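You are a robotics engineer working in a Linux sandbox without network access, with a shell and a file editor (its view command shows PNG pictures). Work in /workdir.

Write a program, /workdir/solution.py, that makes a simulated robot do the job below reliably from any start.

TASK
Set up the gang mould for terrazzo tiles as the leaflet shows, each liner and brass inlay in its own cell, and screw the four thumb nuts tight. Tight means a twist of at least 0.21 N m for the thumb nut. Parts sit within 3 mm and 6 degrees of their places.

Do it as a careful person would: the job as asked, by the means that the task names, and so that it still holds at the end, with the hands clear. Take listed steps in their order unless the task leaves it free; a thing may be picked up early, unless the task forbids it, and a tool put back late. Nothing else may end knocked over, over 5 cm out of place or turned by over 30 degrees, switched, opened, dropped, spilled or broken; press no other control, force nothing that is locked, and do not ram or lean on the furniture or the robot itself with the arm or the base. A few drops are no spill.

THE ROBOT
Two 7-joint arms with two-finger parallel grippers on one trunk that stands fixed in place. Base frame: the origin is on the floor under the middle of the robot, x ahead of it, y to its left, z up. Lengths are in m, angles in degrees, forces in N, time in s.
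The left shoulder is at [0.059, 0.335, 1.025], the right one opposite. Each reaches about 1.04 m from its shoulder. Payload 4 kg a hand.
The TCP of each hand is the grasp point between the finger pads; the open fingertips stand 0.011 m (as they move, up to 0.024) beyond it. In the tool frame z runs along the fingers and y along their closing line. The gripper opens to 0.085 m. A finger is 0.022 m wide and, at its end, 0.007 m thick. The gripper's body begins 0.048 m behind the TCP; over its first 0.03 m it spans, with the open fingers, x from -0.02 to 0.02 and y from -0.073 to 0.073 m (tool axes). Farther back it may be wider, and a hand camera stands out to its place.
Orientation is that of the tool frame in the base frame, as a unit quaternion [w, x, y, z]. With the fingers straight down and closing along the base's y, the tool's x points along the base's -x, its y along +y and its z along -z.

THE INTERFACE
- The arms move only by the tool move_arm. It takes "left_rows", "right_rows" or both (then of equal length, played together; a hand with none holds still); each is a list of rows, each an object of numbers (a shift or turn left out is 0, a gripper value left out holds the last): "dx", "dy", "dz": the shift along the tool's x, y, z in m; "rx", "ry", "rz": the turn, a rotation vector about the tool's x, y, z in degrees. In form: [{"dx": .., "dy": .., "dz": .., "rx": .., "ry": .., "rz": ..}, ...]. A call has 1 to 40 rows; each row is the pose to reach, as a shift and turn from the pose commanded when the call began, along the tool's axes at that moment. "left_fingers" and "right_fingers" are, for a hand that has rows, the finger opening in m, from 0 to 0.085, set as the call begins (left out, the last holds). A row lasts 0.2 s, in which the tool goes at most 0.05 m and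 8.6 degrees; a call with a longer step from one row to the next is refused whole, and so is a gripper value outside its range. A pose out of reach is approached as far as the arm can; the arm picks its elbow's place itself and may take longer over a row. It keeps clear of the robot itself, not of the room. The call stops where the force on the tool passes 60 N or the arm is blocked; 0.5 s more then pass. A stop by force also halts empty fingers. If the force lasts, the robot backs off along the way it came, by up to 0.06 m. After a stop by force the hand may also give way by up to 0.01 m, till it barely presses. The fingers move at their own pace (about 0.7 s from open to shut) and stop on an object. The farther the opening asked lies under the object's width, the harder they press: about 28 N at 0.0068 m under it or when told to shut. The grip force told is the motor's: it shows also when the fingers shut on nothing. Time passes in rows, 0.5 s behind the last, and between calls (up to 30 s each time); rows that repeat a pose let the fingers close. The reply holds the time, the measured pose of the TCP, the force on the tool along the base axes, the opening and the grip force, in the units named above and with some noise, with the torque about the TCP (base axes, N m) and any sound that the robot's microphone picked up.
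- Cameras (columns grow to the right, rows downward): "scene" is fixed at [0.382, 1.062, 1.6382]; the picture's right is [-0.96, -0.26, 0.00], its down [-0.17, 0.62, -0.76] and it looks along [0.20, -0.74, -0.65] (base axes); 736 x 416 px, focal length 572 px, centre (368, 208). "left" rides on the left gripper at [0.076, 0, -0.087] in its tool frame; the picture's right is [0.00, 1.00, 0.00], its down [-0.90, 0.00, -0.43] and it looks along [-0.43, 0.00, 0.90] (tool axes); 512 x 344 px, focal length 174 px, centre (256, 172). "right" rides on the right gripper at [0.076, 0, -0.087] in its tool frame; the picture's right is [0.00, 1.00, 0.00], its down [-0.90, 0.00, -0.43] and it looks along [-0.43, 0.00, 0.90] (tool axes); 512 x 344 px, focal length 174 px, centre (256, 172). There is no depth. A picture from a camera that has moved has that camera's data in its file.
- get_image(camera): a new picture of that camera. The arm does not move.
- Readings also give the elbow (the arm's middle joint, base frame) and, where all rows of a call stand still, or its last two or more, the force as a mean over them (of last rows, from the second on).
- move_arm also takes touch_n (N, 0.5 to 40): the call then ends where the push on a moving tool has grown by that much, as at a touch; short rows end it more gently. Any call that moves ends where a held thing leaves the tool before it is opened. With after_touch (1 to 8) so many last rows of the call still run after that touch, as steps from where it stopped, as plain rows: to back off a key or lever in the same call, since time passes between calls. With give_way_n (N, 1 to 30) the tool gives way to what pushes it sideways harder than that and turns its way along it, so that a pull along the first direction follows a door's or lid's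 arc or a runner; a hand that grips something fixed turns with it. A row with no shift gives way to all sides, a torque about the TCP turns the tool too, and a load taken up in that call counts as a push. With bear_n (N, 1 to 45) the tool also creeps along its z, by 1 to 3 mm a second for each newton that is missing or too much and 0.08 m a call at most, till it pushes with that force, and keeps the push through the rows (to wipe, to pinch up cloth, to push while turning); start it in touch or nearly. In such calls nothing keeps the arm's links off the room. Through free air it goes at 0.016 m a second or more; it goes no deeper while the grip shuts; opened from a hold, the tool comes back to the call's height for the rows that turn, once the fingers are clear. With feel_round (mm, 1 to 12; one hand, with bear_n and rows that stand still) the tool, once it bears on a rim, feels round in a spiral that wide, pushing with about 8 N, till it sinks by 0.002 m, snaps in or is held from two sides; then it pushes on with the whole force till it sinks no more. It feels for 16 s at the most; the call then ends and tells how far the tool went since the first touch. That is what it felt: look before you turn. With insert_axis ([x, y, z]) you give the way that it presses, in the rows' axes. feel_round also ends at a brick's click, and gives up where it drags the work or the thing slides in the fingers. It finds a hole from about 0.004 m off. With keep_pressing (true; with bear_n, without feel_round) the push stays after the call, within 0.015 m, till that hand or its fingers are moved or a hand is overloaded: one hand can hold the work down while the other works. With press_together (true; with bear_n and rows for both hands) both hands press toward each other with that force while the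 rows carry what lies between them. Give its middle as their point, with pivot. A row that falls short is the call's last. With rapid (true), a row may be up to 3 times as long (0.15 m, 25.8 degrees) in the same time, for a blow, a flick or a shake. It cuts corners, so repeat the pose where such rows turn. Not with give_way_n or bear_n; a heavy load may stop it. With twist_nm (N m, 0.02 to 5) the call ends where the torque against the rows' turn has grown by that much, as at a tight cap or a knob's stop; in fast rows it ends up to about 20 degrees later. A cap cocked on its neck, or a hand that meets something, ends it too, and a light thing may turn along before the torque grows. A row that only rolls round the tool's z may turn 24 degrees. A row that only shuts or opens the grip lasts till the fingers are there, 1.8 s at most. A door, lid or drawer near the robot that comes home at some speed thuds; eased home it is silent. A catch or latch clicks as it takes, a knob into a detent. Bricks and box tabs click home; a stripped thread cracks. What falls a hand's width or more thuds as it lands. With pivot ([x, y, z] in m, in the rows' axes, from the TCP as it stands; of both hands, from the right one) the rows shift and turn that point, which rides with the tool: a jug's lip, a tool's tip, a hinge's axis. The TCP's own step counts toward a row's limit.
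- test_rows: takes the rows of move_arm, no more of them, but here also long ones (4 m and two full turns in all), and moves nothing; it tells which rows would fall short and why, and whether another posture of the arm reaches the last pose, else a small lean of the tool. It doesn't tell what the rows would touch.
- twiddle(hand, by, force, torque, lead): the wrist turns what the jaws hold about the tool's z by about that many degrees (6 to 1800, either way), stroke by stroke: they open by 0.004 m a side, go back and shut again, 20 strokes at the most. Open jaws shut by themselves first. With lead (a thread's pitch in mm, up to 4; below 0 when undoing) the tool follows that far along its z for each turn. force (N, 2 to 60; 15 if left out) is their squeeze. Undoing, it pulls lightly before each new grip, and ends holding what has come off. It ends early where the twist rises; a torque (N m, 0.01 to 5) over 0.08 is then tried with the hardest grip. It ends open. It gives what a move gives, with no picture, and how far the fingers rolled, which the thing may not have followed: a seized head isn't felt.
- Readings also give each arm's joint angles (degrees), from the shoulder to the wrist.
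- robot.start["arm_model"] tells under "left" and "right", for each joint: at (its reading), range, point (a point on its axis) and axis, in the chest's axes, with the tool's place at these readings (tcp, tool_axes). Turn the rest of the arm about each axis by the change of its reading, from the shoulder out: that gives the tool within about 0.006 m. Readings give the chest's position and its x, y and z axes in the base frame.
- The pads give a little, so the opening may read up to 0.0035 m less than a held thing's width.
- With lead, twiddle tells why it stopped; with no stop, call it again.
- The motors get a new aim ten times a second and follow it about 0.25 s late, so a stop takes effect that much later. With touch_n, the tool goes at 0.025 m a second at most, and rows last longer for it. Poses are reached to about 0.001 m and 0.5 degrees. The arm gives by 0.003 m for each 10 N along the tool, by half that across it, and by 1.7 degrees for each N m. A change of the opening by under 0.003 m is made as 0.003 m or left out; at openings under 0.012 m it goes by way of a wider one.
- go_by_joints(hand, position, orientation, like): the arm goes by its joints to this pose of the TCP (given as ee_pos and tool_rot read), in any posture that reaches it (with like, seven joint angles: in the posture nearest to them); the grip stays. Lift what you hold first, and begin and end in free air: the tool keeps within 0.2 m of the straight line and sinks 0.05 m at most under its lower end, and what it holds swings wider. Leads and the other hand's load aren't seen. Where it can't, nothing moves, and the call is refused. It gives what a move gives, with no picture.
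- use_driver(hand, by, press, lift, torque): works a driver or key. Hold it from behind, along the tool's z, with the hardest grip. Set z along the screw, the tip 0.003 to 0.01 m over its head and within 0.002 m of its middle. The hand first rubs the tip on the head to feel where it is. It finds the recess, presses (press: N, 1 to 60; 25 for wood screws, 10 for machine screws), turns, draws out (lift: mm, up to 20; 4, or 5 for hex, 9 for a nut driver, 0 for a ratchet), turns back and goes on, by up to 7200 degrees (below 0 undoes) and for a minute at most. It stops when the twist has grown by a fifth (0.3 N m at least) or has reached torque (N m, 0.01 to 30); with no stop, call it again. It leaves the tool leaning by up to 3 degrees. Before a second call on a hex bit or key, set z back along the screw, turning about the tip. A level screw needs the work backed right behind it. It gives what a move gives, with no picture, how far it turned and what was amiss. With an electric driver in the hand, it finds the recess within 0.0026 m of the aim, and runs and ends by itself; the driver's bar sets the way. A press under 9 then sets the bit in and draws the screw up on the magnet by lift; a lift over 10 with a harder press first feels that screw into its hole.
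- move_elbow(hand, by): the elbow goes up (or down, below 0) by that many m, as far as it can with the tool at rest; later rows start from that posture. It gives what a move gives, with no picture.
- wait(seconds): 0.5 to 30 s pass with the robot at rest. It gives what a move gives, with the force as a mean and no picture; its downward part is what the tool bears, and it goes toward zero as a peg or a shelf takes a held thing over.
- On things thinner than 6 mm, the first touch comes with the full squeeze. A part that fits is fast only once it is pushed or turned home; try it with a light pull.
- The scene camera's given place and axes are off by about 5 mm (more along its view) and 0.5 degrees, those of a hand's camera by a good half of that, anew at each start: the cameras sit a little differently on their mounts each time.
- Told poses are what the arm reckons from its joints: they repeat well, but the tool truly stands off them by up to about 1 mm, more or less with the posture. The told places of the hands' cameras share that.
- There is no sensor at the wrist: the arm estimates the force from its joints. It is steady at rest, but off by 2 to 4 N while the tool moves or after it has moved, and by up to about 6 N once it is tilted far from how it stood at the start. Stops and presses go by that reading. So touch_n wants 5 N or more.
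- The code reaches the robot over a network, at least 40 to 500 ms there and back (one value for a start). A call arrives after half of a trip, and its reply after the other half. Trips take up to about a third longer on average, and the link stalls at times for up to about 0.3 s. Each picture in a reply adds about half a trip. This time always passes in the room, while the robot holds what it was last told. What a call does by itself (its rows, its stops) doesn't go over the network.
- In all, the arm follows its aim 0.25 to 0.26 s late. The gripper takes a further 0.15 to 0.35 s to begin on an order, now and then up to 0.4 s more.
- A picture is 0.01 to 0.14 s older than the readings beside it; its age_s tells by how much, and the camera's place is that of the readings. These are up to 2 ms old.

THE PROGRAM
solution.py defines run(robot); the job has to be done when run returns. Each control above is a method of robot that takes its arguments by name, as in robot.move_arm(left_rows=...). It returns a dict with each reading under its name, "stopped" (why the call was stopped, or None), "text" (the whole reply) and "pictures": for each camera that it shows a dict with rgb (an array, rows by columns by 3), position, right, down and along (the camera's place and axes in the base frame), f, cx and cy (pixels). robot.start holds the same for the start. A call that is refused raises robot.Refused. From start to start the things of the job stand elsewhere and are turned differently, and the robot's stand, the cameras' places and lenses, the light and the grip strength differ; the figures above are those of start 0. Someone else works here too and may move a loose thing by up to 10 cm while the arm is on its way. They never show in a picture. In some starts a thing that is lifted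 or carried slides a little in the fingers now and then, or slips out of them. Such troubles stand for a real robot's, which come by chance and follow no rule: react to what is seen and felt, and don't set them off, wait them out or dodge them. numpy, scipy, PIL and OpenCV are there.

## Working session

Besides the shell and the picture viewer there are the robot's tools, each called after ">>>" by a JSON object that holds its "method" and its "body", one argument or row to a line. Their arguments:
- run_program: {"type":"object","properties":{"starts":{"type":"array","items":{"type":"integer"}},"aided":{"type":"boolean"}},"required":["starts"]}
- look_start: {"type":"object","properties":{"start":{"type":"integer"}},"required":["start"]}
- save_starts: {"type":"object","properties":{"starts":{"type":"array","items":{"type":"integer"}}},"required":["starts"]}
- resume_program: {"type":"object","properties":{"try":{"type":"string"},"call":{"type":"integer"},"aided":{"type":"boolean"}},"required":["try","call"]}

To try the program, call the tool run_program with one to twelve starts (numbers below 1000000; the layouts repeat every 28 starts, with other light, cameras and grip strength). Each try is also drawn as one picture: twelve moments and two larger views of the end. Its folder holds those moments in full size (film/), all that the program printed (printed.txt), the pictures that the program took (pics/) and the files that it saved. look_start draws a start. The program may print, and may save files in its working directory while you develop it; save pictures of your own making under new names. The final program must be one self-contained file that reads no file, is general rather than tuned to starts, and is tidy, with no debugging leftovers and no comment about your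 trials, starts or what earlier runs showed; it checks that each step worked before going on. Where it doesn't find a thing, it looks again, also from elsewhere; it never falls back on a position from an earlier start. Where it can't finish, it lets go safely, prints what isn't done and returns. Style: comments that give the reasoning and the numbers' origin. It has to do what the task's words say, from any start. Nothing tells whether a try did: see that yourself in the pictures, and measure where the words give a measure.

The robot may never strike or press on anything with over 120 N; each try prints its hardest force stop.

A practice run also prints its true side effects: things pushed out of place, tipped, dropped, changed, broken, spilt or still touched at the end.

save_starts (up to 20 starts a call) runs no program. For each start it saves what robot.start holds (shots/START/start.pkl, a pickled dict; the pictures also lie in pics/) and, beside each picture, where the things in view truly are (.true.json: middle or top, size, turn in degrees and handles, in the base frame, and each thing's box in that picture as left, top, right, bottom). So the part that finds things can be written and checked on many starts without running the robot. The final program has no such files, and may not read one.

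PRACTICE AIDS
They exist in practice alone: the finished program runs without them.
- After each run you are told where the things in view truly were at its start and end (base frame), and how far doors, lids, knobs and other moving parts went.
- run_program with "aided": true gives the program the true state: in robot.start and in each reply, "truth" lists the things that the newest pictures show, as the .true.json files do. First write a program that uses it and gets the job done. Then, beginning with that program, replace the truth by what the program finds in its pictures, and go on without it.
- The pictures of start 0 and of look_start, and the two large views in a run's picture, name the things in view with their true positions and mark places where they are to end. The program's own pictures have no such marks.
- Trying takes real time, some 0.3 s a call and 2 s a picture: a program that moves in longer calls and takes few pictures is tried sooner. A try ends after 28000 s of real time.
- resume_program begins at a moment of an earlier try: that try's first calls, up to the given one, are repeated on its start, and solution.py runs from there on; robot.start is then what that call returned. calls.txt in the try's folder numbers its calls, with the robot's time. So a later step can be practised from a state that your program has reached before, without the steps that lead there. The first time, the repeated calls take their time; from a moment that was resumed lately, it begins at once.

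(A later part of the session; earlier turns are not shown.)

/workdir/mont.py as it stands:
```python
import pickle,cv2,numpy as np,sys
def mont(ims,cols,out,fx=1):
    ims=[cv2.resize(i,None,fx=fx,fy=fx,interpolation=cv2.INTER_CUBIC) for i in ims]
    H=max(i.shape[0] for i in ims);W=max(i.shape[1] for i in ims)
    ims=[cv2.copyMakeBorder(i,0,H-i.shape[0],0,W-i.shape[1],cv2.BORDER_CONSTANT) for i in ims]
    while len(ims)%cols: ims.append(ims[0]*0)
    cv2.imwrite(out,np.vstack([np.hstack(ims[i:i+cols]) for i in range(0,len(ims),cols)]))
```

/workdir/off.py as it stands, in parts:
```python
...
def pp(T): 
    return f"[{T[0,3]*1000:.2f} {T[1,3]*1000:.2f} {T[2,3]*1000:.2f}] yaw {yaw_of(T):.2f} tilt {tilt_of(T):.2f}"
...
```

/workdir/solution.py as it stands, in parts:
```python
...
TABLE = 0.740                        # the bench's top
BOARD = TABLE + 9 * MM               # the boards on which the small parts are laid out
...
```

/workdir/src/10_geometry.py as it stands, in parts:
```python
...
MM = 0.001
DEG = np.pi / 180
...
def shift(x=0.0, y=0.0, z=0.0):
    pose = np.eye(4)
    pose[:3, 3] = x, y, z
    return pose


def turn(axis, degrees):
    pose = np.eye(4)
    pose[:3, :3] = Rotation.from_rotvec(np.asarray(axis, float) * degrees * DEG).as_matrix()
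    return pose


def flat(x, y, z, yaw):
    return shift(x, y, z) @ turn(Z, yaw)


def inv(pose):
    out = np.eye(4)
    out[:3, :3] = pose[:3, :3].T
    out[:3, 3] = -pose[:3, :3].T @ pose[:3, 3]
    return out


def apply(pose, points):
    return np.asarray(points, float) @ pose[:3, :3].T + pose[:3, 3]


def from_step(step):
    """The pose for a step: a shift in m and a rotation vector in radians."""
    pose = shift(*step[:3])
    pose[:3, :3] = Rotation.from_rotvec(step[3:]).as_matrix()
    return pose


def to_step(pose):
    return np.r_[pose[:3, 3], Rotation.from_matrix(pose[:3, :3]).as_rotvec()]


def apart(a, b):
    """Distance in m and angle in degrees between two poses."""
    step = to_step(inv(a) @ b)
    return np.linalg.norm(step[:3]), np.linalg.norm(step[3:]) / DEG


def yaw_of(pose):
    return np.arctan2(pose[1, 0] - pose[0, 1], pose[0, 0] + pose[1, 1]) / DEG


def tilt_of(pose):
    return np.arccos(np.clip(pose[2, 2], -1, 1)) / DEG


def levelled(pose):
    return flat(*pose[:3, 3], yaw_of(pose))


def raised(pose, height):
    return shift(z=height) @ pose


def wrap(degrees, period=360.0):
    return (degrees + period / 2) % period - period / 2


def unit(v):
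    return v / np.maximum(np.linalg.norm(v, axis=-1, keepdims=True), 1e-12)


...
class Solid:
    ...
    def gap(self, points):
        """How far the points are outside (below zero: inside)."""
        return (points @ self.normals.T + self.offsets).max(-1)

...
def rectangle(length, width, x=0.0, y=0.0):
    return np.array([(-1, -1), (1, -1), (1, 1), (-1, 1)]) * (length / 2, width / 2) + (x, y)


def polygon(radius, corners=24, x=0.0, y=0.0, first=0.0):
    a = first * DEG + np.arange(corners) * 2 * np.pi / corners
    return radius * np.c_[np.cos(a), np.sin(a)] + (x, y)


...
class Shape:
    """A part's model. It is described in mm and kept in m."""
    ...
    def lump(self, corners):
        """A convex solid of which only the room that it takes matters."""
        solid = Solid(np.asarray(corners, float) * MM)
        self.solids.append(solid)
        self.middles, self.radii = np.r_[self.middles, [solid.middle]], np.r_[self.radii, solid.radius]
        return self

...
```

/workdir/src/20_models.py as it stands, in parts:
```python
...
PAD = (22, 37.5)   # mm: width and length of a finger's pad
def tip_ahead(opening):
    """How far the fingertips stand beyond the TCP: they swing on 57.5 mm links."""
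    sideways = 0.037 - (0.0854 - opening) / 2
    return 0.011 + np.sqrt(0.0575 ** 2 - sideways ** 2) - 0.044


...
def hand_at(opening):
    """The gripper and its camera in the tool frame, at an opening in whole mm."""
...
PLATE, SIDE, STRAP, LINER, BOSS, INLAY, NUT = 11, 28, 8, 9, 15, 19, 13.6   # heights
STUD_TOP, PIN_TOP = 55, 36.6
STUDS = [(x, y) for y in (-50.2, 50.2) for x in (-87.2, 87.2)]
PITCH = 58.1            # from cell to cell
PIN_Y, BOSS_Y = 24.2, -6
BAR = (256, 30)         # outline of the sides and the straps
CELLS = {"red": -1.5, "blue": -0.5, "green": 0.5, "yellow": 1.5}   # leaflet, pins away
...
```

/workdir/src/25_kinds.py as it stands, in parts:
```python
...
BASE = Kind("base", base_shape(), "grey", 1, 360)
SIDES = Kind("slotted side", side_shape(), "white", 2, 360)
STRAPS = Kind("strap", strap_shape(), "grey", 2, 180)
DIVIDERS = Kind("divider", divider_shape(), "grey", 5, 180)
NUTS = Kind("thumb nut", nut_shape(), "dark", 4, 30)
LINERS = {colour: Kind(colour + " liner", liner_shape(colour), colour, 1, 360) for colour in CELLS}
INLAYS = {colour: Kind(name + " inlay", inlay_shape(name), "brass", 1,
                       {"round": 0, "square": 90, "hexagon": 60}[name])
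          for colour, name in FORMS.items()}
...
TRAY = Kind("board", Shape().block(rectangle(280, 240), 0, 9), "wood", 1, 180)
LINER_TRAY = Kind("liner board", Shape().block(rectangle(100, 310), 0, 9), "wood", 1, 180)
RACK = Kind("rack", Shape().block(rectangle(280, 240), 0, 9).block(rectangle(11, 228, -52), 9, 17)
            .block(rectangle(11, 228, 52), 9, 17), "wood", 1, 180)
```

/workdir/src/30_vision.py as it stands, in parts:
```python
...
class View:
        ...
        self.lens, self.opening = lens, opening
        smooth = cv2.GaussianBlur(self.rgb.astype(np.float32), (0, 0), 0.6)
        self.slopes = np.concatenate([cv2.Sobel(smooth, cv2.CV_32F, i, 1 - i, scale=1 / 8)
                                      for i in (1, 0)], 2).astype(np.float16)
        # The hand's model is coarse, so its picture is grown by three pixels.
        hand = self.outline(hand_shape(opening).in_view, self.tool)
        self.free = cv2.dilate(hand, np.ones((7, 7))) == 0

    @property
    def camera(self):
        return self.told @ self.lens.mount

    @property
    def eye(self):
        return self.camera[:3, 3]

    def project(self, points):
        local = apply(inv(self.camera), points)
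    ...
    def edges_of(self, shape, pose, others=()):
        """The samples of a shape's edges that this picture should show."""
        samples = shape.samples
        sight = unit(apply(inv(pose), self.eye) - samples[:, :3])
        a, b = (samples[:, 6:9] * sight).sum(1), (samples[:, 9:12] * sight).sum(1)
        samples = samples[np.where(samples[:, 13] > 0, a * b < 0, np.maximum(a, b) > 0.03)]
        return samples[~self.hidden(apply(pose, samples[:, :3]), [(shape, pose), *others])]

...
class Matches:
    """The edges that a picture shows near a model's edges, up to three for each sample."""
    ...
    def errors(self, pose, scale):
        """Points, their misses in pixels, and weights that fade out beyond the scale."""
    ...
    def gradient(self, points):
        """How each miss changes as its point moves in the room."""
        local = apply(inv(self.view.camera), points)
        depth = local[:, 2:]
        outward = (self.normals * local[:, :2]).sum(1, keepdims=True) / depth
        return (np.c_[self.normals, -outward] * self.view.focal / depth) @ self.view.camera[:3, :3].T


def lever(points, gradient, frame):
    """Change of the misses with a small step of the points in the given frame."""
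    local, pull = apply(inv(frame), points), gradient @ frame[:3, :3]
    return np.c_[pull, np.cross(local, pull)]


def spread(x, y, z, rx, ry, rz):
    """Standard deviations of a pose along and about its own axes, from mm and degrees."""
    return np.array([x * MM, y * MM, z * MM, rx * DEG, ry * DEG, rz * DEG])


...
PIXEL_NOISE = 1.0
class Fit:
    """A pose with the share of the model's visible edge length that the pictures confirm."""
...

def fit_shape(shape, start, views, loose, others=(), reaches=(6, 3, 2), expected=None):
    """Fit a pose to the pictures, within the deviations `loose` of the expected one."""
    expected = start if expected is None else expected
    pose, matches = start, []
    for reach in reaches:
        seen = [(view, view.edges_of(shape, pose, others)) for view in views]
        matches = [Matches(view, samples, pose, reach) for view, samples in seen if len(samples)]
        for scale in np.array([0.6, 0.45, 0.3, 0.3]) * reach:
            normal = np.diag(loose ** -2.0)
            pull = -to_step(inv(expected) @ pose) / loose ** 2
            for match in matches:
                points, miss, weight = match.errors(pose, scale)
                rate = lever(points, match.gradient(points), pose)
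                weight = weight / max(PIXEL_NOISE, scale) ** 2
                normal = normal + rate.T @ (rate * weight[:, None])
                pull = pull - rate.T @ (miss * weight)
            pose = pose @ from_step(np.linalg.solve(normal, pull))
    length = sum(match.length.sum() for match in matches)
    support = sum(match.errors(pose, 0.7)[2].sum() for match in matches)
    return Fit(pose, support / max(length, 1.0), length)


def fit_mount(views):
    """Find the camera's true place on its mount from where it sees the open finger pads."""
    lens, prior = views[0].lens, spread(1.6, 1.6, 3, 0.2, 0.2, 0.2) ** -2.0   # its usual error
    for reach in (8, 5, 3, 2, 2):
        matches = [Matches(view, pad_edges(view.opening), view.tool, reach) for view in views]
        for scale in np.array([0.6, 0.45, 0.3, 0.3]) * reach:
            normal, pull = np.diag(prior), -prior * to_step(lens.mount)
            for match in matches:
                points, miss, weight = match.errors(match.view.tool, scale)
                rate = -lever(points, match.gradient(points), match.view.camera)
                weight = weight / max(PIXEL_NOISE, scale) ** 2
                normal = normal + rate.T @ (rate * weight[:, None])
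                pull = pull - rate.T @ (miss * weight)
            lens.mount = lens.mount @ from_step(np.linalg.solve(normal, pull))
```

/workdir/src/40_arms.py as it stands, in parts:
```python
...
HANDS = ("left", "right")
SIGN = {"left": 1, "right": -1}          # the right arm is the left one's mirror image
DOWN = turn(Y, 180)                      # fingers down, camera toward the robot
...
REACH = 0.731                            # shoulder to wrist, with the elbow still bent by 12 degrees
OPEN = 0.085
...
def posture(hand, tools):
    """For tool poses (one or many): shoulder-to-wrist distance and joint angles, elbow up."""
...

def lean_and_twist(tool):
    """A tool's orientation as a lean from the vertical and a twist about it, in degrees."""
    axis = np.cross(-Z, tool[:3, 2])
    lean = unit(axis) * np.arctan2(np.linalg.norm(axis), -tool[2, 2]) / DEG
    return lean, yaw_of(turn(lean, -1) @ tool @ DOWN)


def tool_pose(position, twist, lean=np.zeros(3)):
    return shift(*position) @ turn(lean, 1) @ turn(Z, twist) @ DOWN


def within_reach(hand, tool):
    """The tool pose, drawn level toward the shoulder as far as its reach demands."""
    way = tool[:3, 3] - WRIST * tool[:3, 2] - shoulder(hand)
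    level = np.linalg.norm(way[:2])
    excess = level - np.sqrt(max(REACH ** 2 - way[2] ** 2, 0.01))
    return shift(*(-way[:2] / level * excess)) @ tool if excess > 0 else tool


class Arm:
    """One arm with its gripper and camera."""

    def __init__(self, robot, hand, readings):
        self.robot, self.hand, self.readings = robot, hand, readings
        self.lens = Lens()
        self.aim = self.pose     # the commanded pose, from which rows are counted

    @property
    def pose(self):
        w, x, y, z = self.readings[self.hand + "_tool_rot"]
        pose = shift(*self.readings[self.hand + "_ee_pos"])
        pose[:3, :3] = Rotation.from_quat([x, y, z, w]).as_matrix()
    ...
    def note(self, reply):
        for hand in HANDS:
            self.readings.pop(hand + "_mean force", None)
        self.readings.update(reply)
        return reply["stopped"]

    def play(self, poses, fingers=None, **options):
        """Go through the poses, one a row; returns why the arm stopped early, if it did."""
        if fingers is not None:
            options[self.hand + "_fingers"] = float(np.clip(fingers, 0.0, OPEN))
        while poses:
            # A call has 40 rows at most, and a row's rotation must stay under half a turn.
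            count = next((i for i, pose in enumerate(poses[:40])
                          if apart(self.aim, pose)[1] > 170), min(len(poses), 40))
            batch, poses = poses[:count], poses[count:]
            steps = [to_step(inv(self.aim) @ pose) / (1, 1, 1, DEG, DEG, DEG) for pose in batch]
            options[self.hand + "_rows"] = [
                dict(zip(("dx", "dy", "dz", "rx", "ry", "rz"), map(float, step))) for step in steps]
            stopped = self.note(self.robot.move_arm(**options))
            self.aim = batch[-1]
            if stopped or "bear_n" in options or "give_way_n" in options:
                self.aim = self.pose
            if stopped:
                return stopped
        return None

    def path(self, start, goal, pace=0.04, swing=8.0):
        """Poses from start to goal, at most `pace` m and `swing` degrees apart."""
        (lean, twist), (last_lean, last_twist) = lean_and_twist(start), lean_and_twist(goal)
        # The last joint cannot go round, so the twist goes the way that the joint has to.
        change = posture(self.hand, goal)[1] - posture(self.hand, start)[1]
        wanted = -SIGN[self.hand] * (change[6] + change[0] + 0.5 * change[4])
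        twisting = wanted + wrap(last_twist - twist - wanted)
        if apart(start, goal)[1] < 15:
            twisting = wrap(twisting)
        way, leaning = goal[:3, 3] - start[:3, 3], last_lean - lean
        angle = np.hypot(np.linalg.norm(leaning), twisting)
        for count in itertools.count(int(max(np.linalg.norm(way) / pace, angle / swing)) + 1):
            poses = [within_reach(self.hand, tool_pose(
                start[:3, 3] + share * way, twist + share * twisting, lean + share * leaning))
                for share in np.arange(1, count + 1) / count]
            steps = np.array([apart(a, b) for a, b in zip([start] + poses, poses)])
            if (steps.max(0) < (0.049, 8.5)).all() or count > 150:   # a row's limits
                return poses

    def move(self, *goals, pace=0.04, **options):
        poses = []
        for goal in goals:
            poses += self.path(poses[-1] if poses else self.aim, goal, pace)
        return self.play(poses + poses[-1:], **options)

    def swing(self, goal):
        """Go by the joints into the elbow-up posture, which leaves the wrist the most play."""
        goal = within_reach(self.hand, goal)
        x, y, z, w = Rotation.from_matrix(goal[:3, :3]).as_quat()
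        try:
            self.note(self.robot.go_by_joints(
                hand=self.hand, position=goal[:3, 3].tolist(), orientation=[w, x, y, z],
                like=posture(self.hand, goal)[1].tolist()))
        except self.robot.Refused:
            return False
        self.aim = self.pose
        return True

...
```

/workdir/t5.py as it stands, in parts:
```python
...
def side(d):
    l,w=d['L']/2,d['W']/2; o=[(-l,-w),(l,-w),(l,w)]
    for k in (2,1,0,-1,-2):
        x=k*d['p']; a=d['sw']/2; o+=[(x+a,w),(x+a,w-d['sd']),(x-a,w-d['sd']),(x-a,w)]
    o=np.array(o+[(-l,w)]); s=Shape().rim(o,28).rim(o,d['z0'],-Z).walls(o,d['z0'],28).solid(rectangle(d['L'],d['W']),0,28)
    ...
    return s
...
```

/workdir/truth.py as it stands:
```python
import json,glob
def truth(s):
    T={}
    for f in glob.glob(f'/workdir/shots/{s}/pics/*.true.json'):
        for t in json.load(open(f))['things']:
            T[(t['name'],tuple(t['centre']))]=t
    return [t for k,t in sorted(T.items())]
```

View /workdir/v/a.png

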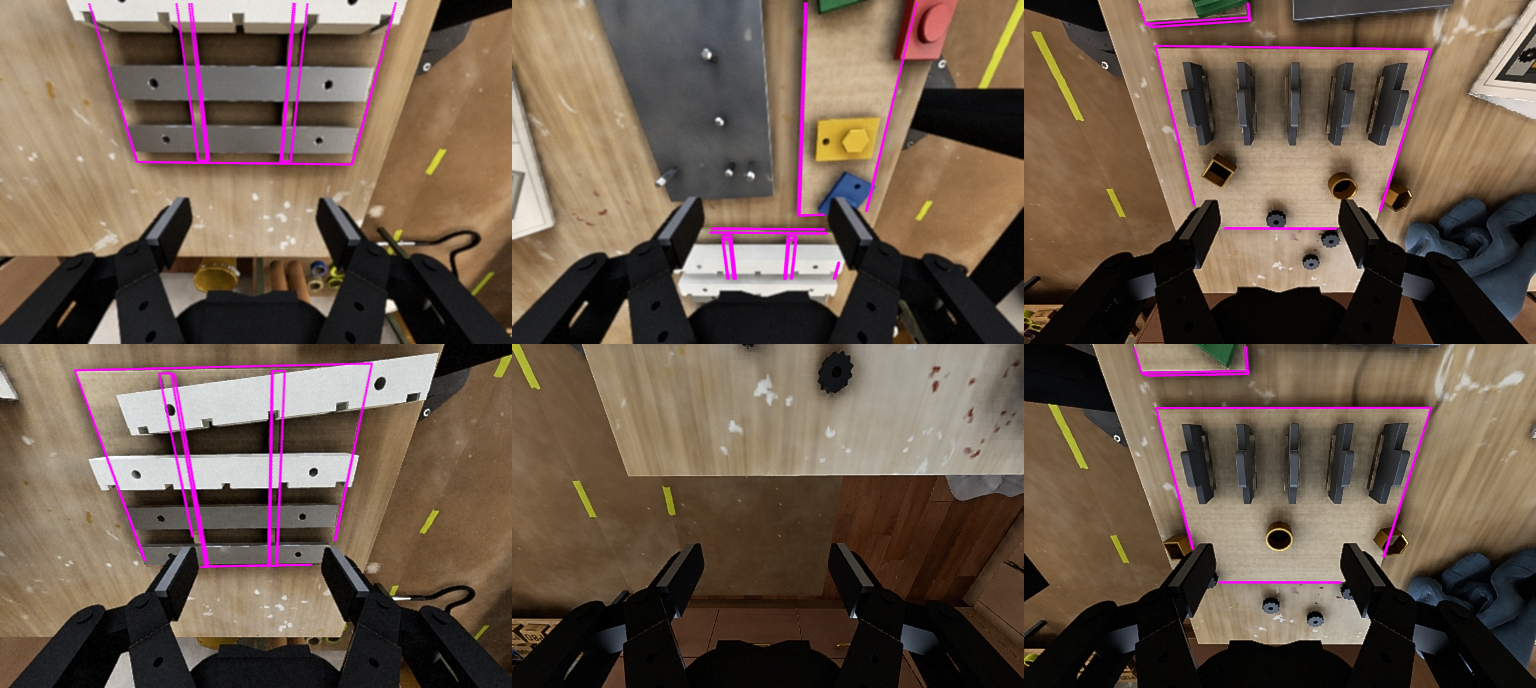

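```bash
cd /workdir; python3 - <<'E'
s=open('src/40_arms.py').read()
i=s.index('    def path(self'); j=s.index('    def move(self')
s=s[:i]+s[j:]
s=s.replace("poses += self.path(poses[-1] if poses else self.aim, goal, pace)","poses += path(self.hand, poses[-1] if poses else self.aim, goal, pace)")
s=s.replace('''def lean_and_twist(tool):
    """A tool's orientation as a lean from the vertical and a twist about it, in degrees."""
    axis = np.cross(-Z, tool[:3, 2])
    lean = unit(axis) * np.arctan2(np.linalg.norm(axis), -tool[2, 2]) / DEG
    return lean, yaw_of(turn(lean, -1) @ tool @ DOWN)


def tool_pose(position, twist, lean=np.zeros(3)):
    return shift(*position) @ turn(lean, 1) @ turn(Z, twist) @ DOWN
''','''def tool_pose(position, twist, lean=np.zeros(3)):
    """Fingers down, leant by a rotation vector and then twisted about the vertical (degrees)."""
    return shift(*position) @ turn(Z, twist) @ turn(lean, 1) @ DOWN


def twist_and_lean(tool):
    twist = yaw_of(tool @ DOWN)
    return twist, to_step(turn(Z, -twist) @ tool @ DOWN)[3:] / DEG
''')
s=s.replace('''class Arm:
''','''def path(hand, start, goal, pace=0.04, swing=8.0):
    """Poses from start to goal, at most `pace` m and `swing` degrees apart."""
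    (twist, lean), (last_twist, last_lean) = twist_and_lean(start), twist_and_lean(goal)
    # The last joint cannot go round, so the twist goes the way that this joint has to.
    change = posture(hand, goal)[1] - posture(hand, start)[1]
    wanted = -SIGN[hand] * (change[6] + change[0] + 0.5 * change[4])
    twisting = wanted + wrap(last_twist - twist - wanted)
    if max(apart(start, goal) / np.array([0.1, 15])) < 1:
        twisting = wrap(twisting)
    way, leaning = goal[:3, 3] - start[:3, 3], last_lean - lean
    angle = np.hypot(np.linalg.norm(leaning), twisting)
    for count in itertools.count(int(max(np.linalg.norm(way) / pace, angle / swing)) + 1):
        poses = [within_reach(hand, tool_pose(
            start[:3, 3] + share * way, twist + share * twisting, lean + share * leaning))
            for share in np.arange(1, count + 1) / count]
        steps = np.array([apart(a, b) for a, b in zip([start] + poses, poses)])
        if (steps.max(0) < (0.049, 8.5)).all() or count > 150:   # a row's limits
            return poses


def passable(hand, poses):
    """Whether the wrist can follow these poses: off its stops and never straight."""
    wrist = posture(hand, np.array(poses))[1][:, 4:]
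    return (np.abs(wrist) < (150, 115, 168)).all() and wrist[:, 1].min() > 12 and (
        np.abs(np.diff(wrist, axis=0)) < 35).all()


class Arm:
''')
i=s.index('        self.aim = self.pose     # the commanded'); j=s.index('    @property\n    def pose')
s=s[:i]+'        self.resync()\n\n'+s[j:]
i=s.index('    def play(self'); j=s.index('    def move(self')
s=s[:i]+'''    def resync(self):
        """Take the measured pose for the commanded one, from which rows are counted."""
        self.aim, self.doubt = self.pose, np.diag(self.STICK ** 2)

    def follow(self, goal):
        """Keep track of the commanded pose over a free move, with a Kalman filter.

        Rows are relative, so a slight error of the aim's turn grows into a shift on a
        long move; and a single reading is off by as much as the joints stick.
        """
        back = inv(goal) @ self.aim
        carry = np.kron(np.eye(2), back[:3, :3])
        carry[:3, 3:] = np.cross(back[:3, 3], back[:3, :3].T).T
        doubt = carry @ self.doubt @ carry.T + np.diag((0.3 * self.STICK) ** 2)
        gain = doubt @ np.linalg.inv(doubt + np.diag(self.STICK ** 2))
        self.aim = goal @ from_step(gain @ to_step(inv(goal) @ self.pose))
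        self.doubt = doubt - gain @ doubt

    def rows(self, poses):
        steps = [to_step(inv(self.aim) @ pose) / (1, 1, 1, DEG, DEG, DEG) for pose in poses]
        return [dict(zip(("dx", "dy", "dz", "rx", "ry", "rz"), map(float, step))) for step in steps]

    def play(self, poses, fingers=None, free=True, **options):
        """Go through the poses, one a row; returns why the arm stopped early, if it did."""
        if fingers is not None:
            options[self.hand + "_fingers"] = float(np.clip(fingers, 0.0, OPEN))
        while poses:
            # A call has 40 rows at most, and a row's rotation must stay under half a turn.
            count = next((i for i, pose in enumerate(poses[:40])
                          if apart(self.aim, pose)[1] > 170), min(len(poses), 40))
            batch, poses = poses[:count], poses[count:]
            options[self.hand + "_rows"] = self.rows(batch)
            stopped = self.note(self.robot.move_arm(**options))
            if stopped or "bear_n" in options or apart(batch[-1], self.pose)[0] > 4 * MM:
                self.resync()
            elif free and not poses:
                self.follow(batch[-1])
            else:
                self.aim = batch[-1]
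            if stopped:
                return stopped
        return None

'''+s[j:]
s=s.replace('''            return False
        self.aim = self.pose
''','''            return False
        self.resync()
''')
s=s.replace('''    """One arm with its gripper and camera."""
''','''    """One arm with its gripper and camera."""

    STICK = spread(0.3, 0.3, 0.3, 0.12, 0.12, 0.12)   # how far the tool comes to rest off its aim
''')
open('src/40_arms.py','w').write(s)

s=open('src/30_vision.py').read()
i=s.index('def fit_shape'); j=s.index('def fit_mount')
s=s[:i]+'''def fit_shape(shape, start, views, loose, others=(), reaches=(6, 3, 2), axes=np.eye(4)):
    """Fit a pose to the pictures, within the deviations `loose` along the shape's `axes`."""
    pose, matches = start, []
    for reach in reaches:
        seen = [(view, view.edges_of(shape, pose, others)) for view in views]
        matches = [Matches(view, samples, pose, reach) for view, samples in seen if len(samples)]
        for scale in np.array([0.6, 0.45, 0.3, 0.3]) * reach:
            normal = np.diag(loose ** -2.0)
            pull = -to_step(inv(start @ axes) @ pose @ axes) / loose ** 2
            for match in matches:
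                points, miss, weight = match.errors(pose, scale)
                rate = lever(points, match.gradient(points), pose @ axes)
                weight = weight / max(PIXEL_NOISE, scale) ** 2
                normal = normal + rate.T @ (rate * weight[:, None])
                pull = pull - rate.T @ (miss * weight)
            pose = pose @ axes @ from_step(np.linalg.solve(normal, pull)) @ inv(axes)
    length = sum(match.length.sum() for match in matches)
    support = sum(match.errors(pose, 0.7)[2].sum() for match in matches)
    return Fit(pose, support / max(length, 1.0), length)


'''+s[j:]
open('src/30_vision.py','w').write(s)
E
cat > src/50_plan.py <<'E'


# ---------------------------------------------------------------------------
# Planning: which hand takes a part, how, and whether it has to set it down on the way
# ---------------------------------------------------------------------------

class Thing:
    def __init__(self, kind, pose):
        self.kind, self.pose = kind, pose

    @property
    def middle(self):
        return apply(self.pose, self.kind.middle)


class Room:
    """Everything that a hand could run into."""

    # Behind the parts stand the leaflet, which leans back, and a cloth: hands keep out.
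    BACK = Shape().lump([(x + lean, y, z) for x in (915, 1400) for y in (-900, 900)
                         for lean, z in ((0, 785), (100, 1100))])

    def __init__(self, things):
        placed = [(thing.kind.shape, thing.pose) for thing in things] + [(self.BACK, np.eye(4))]
        self.planes, boxes = [], []
        for shape, pose in placed:
            for solid in shape.solids:
                self.planes.append(np.c_[solid.normals, solid.offsets] @ inv(pose))
                corners = apply(pose, solid.corners)
                boxes.append((corners.min(0) - 0.01, corners.max(0) + 0.01))
        self.lows, self.highs = np.swapaxes(boxes, 0, 1)

    def gaps(self, points):
        """How far each point is from the nearest thing, up to 10 mm."""
        shape, points = points.shape[:-1], points.reshape(-1, 3)
        gaps = np.minimum(points[:, 2] - TABLE, 0.01)
        for i in np.flatnonzero(((self.lows < points.max(0)) & (self.highs > points.min(0))).all(1)):
            near = np.flatnonzero(((points > self.lows[i]) & (points < self.highs[i])).all(1))
            planes = self.planes[i]
            gaps[near] = np.minimum(gaps[near], (points[near] @ planes[:, :3].T + planes[:, 3]).max(1))
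        return gaps.reshape(shape)


def wire(solid, spacing):
    """Points along a solid's edges and diagonals."""
    ends = solid.corners[ConvexHull(solid.corners).simplices]
    shares = np.linspace(0, 1, int(2 * solid.radius / spacing) + 2)[:, None, None, None]
    points = (ends * shares + np.roll(ends, 1, 1) * (1 - shares)).reshape(-1, 3)
    points = np.r_[solid.corners, points]
    return points[np.unique((points / spacing).round(), axis=0, return_index=True)[1]]


@functools.cache
def hand_points(opening):
    """Points on the hand at an opening in whole mm, closest on the fingers."""
    points = np.concatenate([wire(solid, solid.radius / 6) for solid in hand_at(opening).solids])
    return points[points[:, 2] > -0.15]


def form_grips(name, width, y, low, high, floors):
    faces = {"round": 12, "square": 2, "hexagon": 3}[name]
    return [(0, y, face * 180 / faces, width, low, high, floors) for face in range(faces)]


def grips_of(kind):
    """Pairs of faces to grip: place, closing direction, width, foot, top, fingertip heights (mm)."""
    if kind is SIDES:
        return [(x, 0, 90, BAR[1], 0, SIDE, (5, 12)) for x in (0, -15, 15, -28, 28)]
    if kind is STRAPS:
        return [(x, 0, 90, BAR[1], 0, STRAP, (0.6,)) for x in (0, -12, 12)]
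    if kind is DIVIDERS:
        return [(0, 0, 90, 7.8, 0, 41, (20, 30)), (0, 0, 0, 33, 27.5, 41, (29.5,))]
    if kind is NUTS:   # each pad on two teeth
        return [(0, 0, angle, 30.4, 2.7, NUT, (3.5,)) for angle in range(15, 180, 30)]
    if kind in INLAYS.values():
        return form_grips(kind.name.split()[0], kind.size[0] / MM, 0, 0, INLAY, (4, 10))
    return [(0, y, 0, 48.3, 0, LINER, (2,)) for y in (12, 0)] + [(0, 0, 90, 68.3, 0, LINER, (2,))]


class Grasps:
    """All ways to hold a kind of part: tool poses in its frame, widths and costs.

    The hand may lean about its closing line, which keeps the pads flat on the part
    and draws the wrist back toward the shoulder; most of the mould is out of reach
    of an upright hand. A lean above zero puts the camera on the upper side.
    """

    def __init__(self, kind):
        pad = np.array(list(itertools.product(np.arange(-10.5, 11), np.arange(0.5, PAD[1]))))
        tools, widths, costs = [], [], []
        for x, y, closing, width, foot, top, floors in grips_of(kind):
            for lean, floor in itertools.product(range(-30, 51, 5), floors):
                sin, cos = np.sin(lean * DEG), np.cos(lean * DEG)
                tip = floor + PAD[0] / 2 * abs(sin)
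                along, up = pad @ (-cos, sin), tip + pad @ (sin, cos)
                touching = (up > foot) & (up < top)
                if touching.sum() < 30:
                    continue
                # The patch in which pad and part touch is centred on the grip's place.
                local = (shift(-along[touching].mean() * MM, 0, tip * MM) @ turn(Y, lean) @ DOWN
                         @ shift(z=-tip_ahead(width * MM)))
                cost = (lean / (25 if lean > 0 else 14)) ** 2 + 100 / touching.sum() + (x / 22) ** 2
                for flip in (-90, 90):
                    tool = flat(x * MM, y * MM, 0, closing + flip) @ local
                    points = apply(tool, hand_points(round(width + 4)))
                    if min(solid.gap(points).min() for solid in kind.shape.solids) > 0.5 * MM:
                        tools.append(tool), widths.append(width * MM), costs.append(cost)
        self.tools, self.widths, self.costs = map(np.array, (tools, widths, costs))


grasps_of = functools.cache(Grasps)


def strain(hand, tools, rise):
    """The cost of tool poses for an arm that must also get `rise` above them; inf if it can't."""
    stretch, joints = posture(hand, tools)
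    stretch = np.maximum(stretch, posture(hand, raised(tools, rise))[0])
    roll, pitch, spin = np.moveaxis(np.abs(joints[..., 4:]), -1, 0)
    able = (stretch < REACH - 0.004) & (roll < 110) & (pitch > 18) & (pitch < 110) & (spin < 160)
    able &= tools[..., 2, 2] < -0.6
    cost = (np.maximum(stretch - 0.70, 0) / 0.03) ** 2 + (np.maximum(spin - 120, 0) / 50) ** 2
    return np.where(able, cost + (np.maximum(35 - pitch, 0) / 20) ** 2, np.inf)


def crowding(room, tool, width, way):
    """The cost of the fingers' nearness to other things, and the play that suits them best."""
    if room.gaps(apply(tool, hand_points(round(width / MM)))).min() < 0.6 * MM:
        return np.inf, 0.0
    best = 0.0, 0.0
    for play in (6 * MM, 4 * MM, 2.5 * MM, 1.6 * MM):   # on each side of the part
        if play <= best[0]:
            break
        points = apply(tool, hand_points(round(min(width + 2 * play, OPEN) / MM)))
        points = points[points[:, 2] < TABLE + 0.15]
        # Heights are better known than places, so the check starts a little way up.
        track = points + np.array([3, 9, 16, 25, 36, 50])[:, None, None] * MM * way
        best = max(best, (min(play, room.gaps(track).min()), play))
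    return ((1.8 * MM / best[0]) ** 2 if best[0] > 0.9 * MM else np.inf), best[1]


def way_in(pose):
    """The direction from which the hand comes to a part: its own upright, if it stands."""
    return pose[:3, 2] if tilt_of(pose) < 50 else Z


class Site:
    """Poses of a part, with the cost of each grasp there (hand by pose by grasp).

    The check for collisions is slow, so it is made only for entries that look best.
    """

    def __init__(self, kind, poses, room, rise=0.03):
        self.grasps, self.poses, self.room = grasps_of(kind), np.array(poses), room
        tools = self.poses[:, None] @ self.grasps.tools
        self.costs = np.array([strain(hand, tools, rise) for hand in HANDS])
        self.plays = {}

    def settled(self, pose, grasp):
        """True if this entry's cost is final already; it is made so otherwise."""
        if (pose, grasp) in self.plays:
            return True
        cost, self.plays[pose, grasp] = crowding(
            self.room, self.tool(pose, grasp), self.grasps.widths[grasp], way_in(self.poses[pose]))
        self.costs[:, pose, grasp] += cost
        return False

    def tool(self, pose, grasp):
        return self.poses[pose] @ self.grasps.tools[grasp]


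class Carry:
    """One planned pick and place."""

    def __init__(self, hand, grasp, source, start, goal, end):
        self.hand, self.grip = HANDS[hand], source.grasps.tools[grasp]
        self.width, self.end, self.target = source.grasps.widths[grasp], end, goal.poses[end]
        self.sound = all([source.settled(start, grasp), goal.settled(end, grasp)])
        self.take_play, self.leave_play = source.plays[start, grasp], goal.plays[end, grasp]
        self.cost = source.costs[hand, start, grasp] + goal.costs[hand, end, grasp] + source.grasps.costs[grasp]
        if self.sound:
            ends = [raised(tool, 0.05) for tool in (source.tool(start, grasp), goal.tool(end, grasp))]
            if not passable(self.hand, path(self.hand, *ends)):
                goal.costs[hand, end, grasp], self.sound = np.inf, False


def cheapest(costs):
    return np.unravel_index(costs.argmin(), costs.shape)


def plan_direct(source, goal, limit=np.inf):
    for _ in range(1500):
        total = source.costs + goal.costs + source.grasps.costs
        hand, end, grasp = cheapest(total)
        if not total.min() < limit:
            break
        carry = Carry(hand, grasp, source, 0, goal, end)
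        if carry.sound:
            return carry
    return None


def plan_relay(source, spots, goal):
    """The first leg of the best way by one of the free spots, and the cost of both legs."""
    for _ in range(500):
        first = source.costs + spots.costs + source.grasps.costs
        second = spots.costs + goal.costs.min(1, keepdims=True) + source.grasps.costs
        total = first.min((0, 2)) + second.min((0, 2))
        spot = total.argmin()
        if not np.isfinite(total[spot]):
            break
        there = Carry(*cheapest(first[:, spot]), source, 0, spots, spot)
        hand, grasp = cheapest(second[:, spot])
        on = Carry(hand, grasp, spots, spot, goal, goal.costs[hand, :, grasp].argmin())
        if there.sound and on.sound:
            return there, total[spot]
    return None, np.inf


def free_spots(kind, room, base):
    """Poses at which a part would stand flat and clear: on the bench, a board or the base."""
    long = kind.size[0] > 0.1
    outline = rectangle(*kind.size[:2]) if long else polygon(np.hypot(*kind.size[:2]) / 2, 4, first=45) * 1.1
    shares = np.linspace(-1, 1, 40 if long else 9)
    patch = np.array([(*(outline.max(0) * (u, v)), 0) for u in shares for v in (-1, -0.5, 0, 0.5, 1)])
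    grid = np.array(list(itertools.product(np.arange(-0.36, 0.37, 0.02), np.arange(-0.18, 0.13, 0.01))))
    spots = []
    for level, yaw in itertools.product((BOARD, TABLE, base[2, 3] + PLATE * MM), (0, 90) if long else (0,)):
        places = apply(levelled(base), np.c_[grid, np.zeros(len(grid))]) * (1, 1, 0) + level * Z
        points = places[:, None] + apply(turn(Z, yaw_of(base) + yaw), patch)
        borne = (room.gaps(points - 3 * MM * Z) < 0).all(1) & (points[..., 0].min(1) > FRONT + 0.02)
        space = room.gaps(points + 12 * MM * Z).min(1) + room.gaps(points + 3 * MM * Z).min(1)
        for i in np.argsort(-space * borne, kind="stable")[:(borne & (space > 10 * MM)).sum()]:
            if all(np.linalg.norm(places[i] - spot[:3, 3]) > 0.05 for spot in spots):
                spots.append(flat(*places[i], yaw_of(base) + yaw))
    spots.sort(key=lambda spot: np.linalg.norm(spot[:2, 3] - base[:2, 3] + (0.05, 0)))
    return [spot @ turn(Z, yaw) for spot in spots[:16] for yaw in range(0, 360, 180 if long else 30)]


def alike(kind, pose):
    """The poses in which a part looks the same as in this one."""
    return [pose @ turn(Z, yaw) for yaw in range(0, 360, kind.period or 15)]


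def plan_carry(thing, targets, rise, room, base):
    """The next carry for a part, whether it ends at a target, and the cost of the whole way."""
    source, goal = Site(thing.kind, [thing.pose], room), Site(thing.kind, targets, room, rise)
    extra = 2.0   # what setting a part down and taking it anew is worth
    direct = plan_direct(source, goal)
    cost = direct.cost if direct else np.inf
    if cost > extra + 3:
        spots = free_spots(thing.kind, room, base)
        relay, both = plan_relay(source, Site(thing.kind, spots, room), goal) if spots else (None, cost)
        if both + extra < cost:
            return relay, False, both + extra
    return direct, True, cost
E
cat > src/55_seats.py <<'E'


# ---------------------------------------------------------------------------
# The leaflet: where each part goes, in the order of its steps
# ---------------------------------------------------------------------------

class Seat:
    """A place in the mould. `entry` is how far above it a part first meets what guides it."""

    def __init__(self, name, kind, x, y, z, yaw, entry, on=None):
        self.name, self.kind, self.on = name, kind, on
        self.local, self.entry = flat(x * MM, y * MM, z * MM, yaw), entry * MM
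        self.thing = None   # the part that sits here


def leaflet():
    """The seats, step by step, in the base's frame (an inlay's in its liner's)."""
    lines = {"pin side": STUDS[-1][1], "plain side": STUDS[0][1]}
    liners = {colour: Seat(colour + " liner", LINERS[colour], cell * PITCH, 0, PLATE, 0, PIN_TOP - PLATE)
              for colour, cell in CELLS.items()}
    return [
        [Seat("slotted side, " + name, SIDES, 0, y, PLATE, 180 * (y > 0), STUD_TOP - PLATE)
         for name, y in lines.items()],
        list(liners.values()),
        [Seat(kind.name, kind, 0, BOSS_Y, LINER, 0, BOSS - LINER, liners[colour])
         for colour, kind in INLAYS.items()],
        [Seat(f"divider {slot + 3}", DIVIDERS, slot * PITCH, 0, PLATE, 90, SIDE) for slot in range(-2, 3)],
        [Seat("strap, " + name, STRAPS, 0, y, PLATE + SIDE, 0, STUD_TOP - PLATE - SIDE)
         for name, y in lines.items()],
        [Seat(f"thumb nut {i + 1}", NUTS, x, y, PLATE + SIDE + STRAP, 0, STUD_TOP - PLATE - SIDE - STRAP)
         for i, (x, y) in enumerate(STUDS)],
    ]


def working_place(base, room):
    """Where to slide the base so that the hands reach its far side best.

    It stays within 45 mm and 12 degrees of where it was, and 4 mm off other things.
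    """
    rim = np.array([(*point, 0) for point in np.linspace(
        rectangle(*BASE.size[:2]), np.roll(rectangle(*BASE.size[:2]), 1, 0), 30).reshape(-1, 2)])
    rim = np.r_[rim + 5 * MM * Z, rim + PLATE * MM * Z]
    moves = [step for step in itertools.product(range(-44, 1, 2), range(-40, 41, 8), range(-12, 13, 2))
             if np.hypot(*step[:2]) < 45]
    poses = np.array([[shift(x * MM * share, y * MM * share) @ base @ turn(Z, yaw * share)
                       for share in (0.5, 1)] for x, y, yaw in moves])
    points = np.einsum("nsij,pj->nspi", poses[..., :3, :3], rim) + poses[..., None, :3, 3]
    least = min(4 * MM, room.gaps(apply(base, rim)).min())
    poses = poses[room.gaps(points).min((1, 2)) >= least, 1]
    far = np.sign(base[0, 1])
    seats = poses @ flat(0, far * STUDS[-1][1] * MM, PLATE * MM, 0)
    site = Site(SIDES, seats, room, 0.05)
    cost = np.minimum((site.costs + site.grasps.costs).min((0, 2)), 100 + 1000 * seats[:, 0, 3])
    way = np.array([apart(base, pose) for pose in poses])
    return poses[(cost + (way[:, 0] / 0.08) ** 2 + (way[:, 1] / 20) ** 2).argmin()]
E
cat > t17.py <<'E'
from off import *
from truth import truth
import time
KN={'gang mould base':BASE,'slotted side':SIDES,'clamp strap':STRAPS,'divider':DIVIDERS,'thumb nut':NUTS,**{k.name:k for k in LINERS.values()},**{k.name:k for k in INLAYS.values()}}
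t0=time.time(); print({k.name:len(grasps_of(k).tools) for k in KN.values() if k is not BASE},time.time()-t0,len(hand_points(30)))
for s in map(int,sys.argv[1:]):
    T=truth(s); t0=time.time()
    things=[Thing(KN[t['name']],flat(*t['centre'],t['yaw'])@shift(*-KN[t['name']].middle)) for t in T if t['name'] in KN and not t['tilt']]
    L=lambda n: np.array([t['centre'] for t in T if n in t['name']])
    y0=L('divider')[:,1].mean()+.195
    things+=[Thing(RACK,flat(L('strap')[:,0].mean(),y0+.35,TABLE,0)),Thing(LINER_TRAY,flat(.59,y0+.045,TABLE,0)),Thing(TRAY,flat(.685,y0-.26,TABLE,0))]
    base=[t for t in things if t.kind is BASE][0]; base.pose[2,3]=TABLE
    w=working_place(base.pose,Room([t for t in things if t is not base])); print(s,'y0 %.2f'%y0,pp(base.pose),'->',pp(w),round(time.time()-t0,1)); base.pose=w
    used=[]
    for step in leaflet()[:5]:
        out=[]
        while any(se.thing is None for se in step):
            se=[x for x in step if x.thing is None]; se=max(se,key=lambda x:(w@x.local)[0,3]) if se[0].kind is SIDES else se[0]
            ref=w if se.on is None else w@se.on.local
            C=[t for t in things if t.kind is se.kind and t not in used]
            if not C: se.thing=1; continue
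            P=[(plan_carry(t,alike(se.kind,ref@se.local),se.entry+.005,Room([o for o in things if o is not t]),w),t) for t in C]
            (c,direct,cost),t=min(P,key=lambda e:e[0][2])
            if c is None: out.append('NONE'); se.thing=t; used.append(t); t.pose=ref@se.local; continue
            tw,le=twist_and_lean(c.grip)
            out.append(f"{c.hand[0]}{'' if direct else '*'}{le[1]:.0f} w{c.width*1000:.0f} p{c.leave_play*1000:.0f} c{c.cost:.1f}"); t.pose=c.target
            if direct: se.thing=t; used.append(t)
        print('   ',step[0].kind.name[:5],' | '.join(out),'%.0fs'%(time.time()-t0))
E
python3 t17.py 0 8 24 13
```

```text
{'slotted side': 340, 'strap': 102, 'divider': 102, 'thumb nut': 204, 'red liner': 102, 'blue liner': 102, 'green liner': 102, 'yellow liner': 102, 'round inlay': 816, 'square inlay': 136, 'hexagon inlay': 204} 0.4778170585632324 955
0 y0 0.00 [754.00 25.00 740.00] yaw -89.00 tilt 0.00 -> [740.00 49.00 740.00] yaw -81.00 tilt 0.00 2.4
    slott l*-5 w30 p6 c0.6 | l30 w30 p6 c2.2 | l-0 w30 p6 c0.4 13s
    red l l5 w48 p6 c1.0 | l10 w48 p2 c2.9 13s
    round r20 w34 p6 c1.2 | r10 w32 p6 c0.7 14s
    divid l10 w33 p6 c1.0 | l20 w33 p6 c1.4 | r15 w8 p6 c0.9 | r15 w8 p6 c1.1 | r*10 w33 p6 c0.8 | r10 w8 p6 c0.9 18s
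    strap l*-0 w30 p6 c0.9 | l25 w30 p6 c3.5 | l-0 w30 p6 c0.9 30s
8 y0 -0.10 [747.00 -73.00 740.00] yaw 95.00 tilt 0.00 -> [727.00 -89.00 740.00] yaw 87.00 tilt 0.00 1.5
    slott r25 w30 p6 c2.0 | l15 w30 p6 c0.9 2s
    red l r-0 w48 p6 c0.8 | r5 w48 p2 c2.5 2s
    round r-0 w34 p6 c0.5 | r5 w31 p6 c0.5 6s
    divid r-0 w33 p6 c0.6 | r-0 w33 p6 c0.6 | r5 w8 p6 c0.7 | r10 w8 p6 c0.6 | r20 w33 p6 c1.8 7s
    strap l15 w30 p6 c1.7 | l*5 w30 p4 c1.0 | r25 w30 p6 c3.6 12s
24 y0 0.10 [749.00 139.00 740.00] yaw -87.00 tilt 0.00 -> [721.00 155.00 740.00] yaw -89.00 tilt 0.00 2.2
    slott l-15 w30 p6 c2.6 2s
    red l l-0 w48 p6 c0.8 | l-0 w48 p2 c2.3 | l-10 w48 p2 c3.6 2s
    round l20 w31 p6 c1.5 | l5 w32 p6 c0.5 3s
    divid l-0 w8 p6 c0.4 | l5 w33 p6 c0.7 | l15 w33 p6 c1.0 | r20 w8 p6 c1.5 | r20 w33 p6 c1.9 3s
    strap l15 w30 p6 c2.1 | l-0 w30 p6 c0.9 3s
13 y0 -0.05 [748.00 -25.00 740.00] yaw -90.00 tilt 0.00 -> [728.00 -41.00 740.00] yaw -94.00 tilt 0.00 1.3
    slott l*15 w30 p6 c1.2 | r30 w30 p6 c2.4 | l10 w30 p6 c0.6 12s
    red l l5 w48 p6 c1.1 | r10 w48 p2 c2.7 | r5 w48 p2 c2.4 12s
    round r15 w34 p6 c0.9 | r10 w31 p6 c0.7 13s
    divid r20 w8 p6 c1.5 | r15 w8 p6 c1.1 | r10 w8 p6 c0.9 | r5 w8 p6 c0.4 | r5 w33 p6 c0.8 13s
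    strap l*-0 w30 p6 c0.9 | r25 w30 p6 c3.7 | l10 w30 p6 c1.2 26s
```

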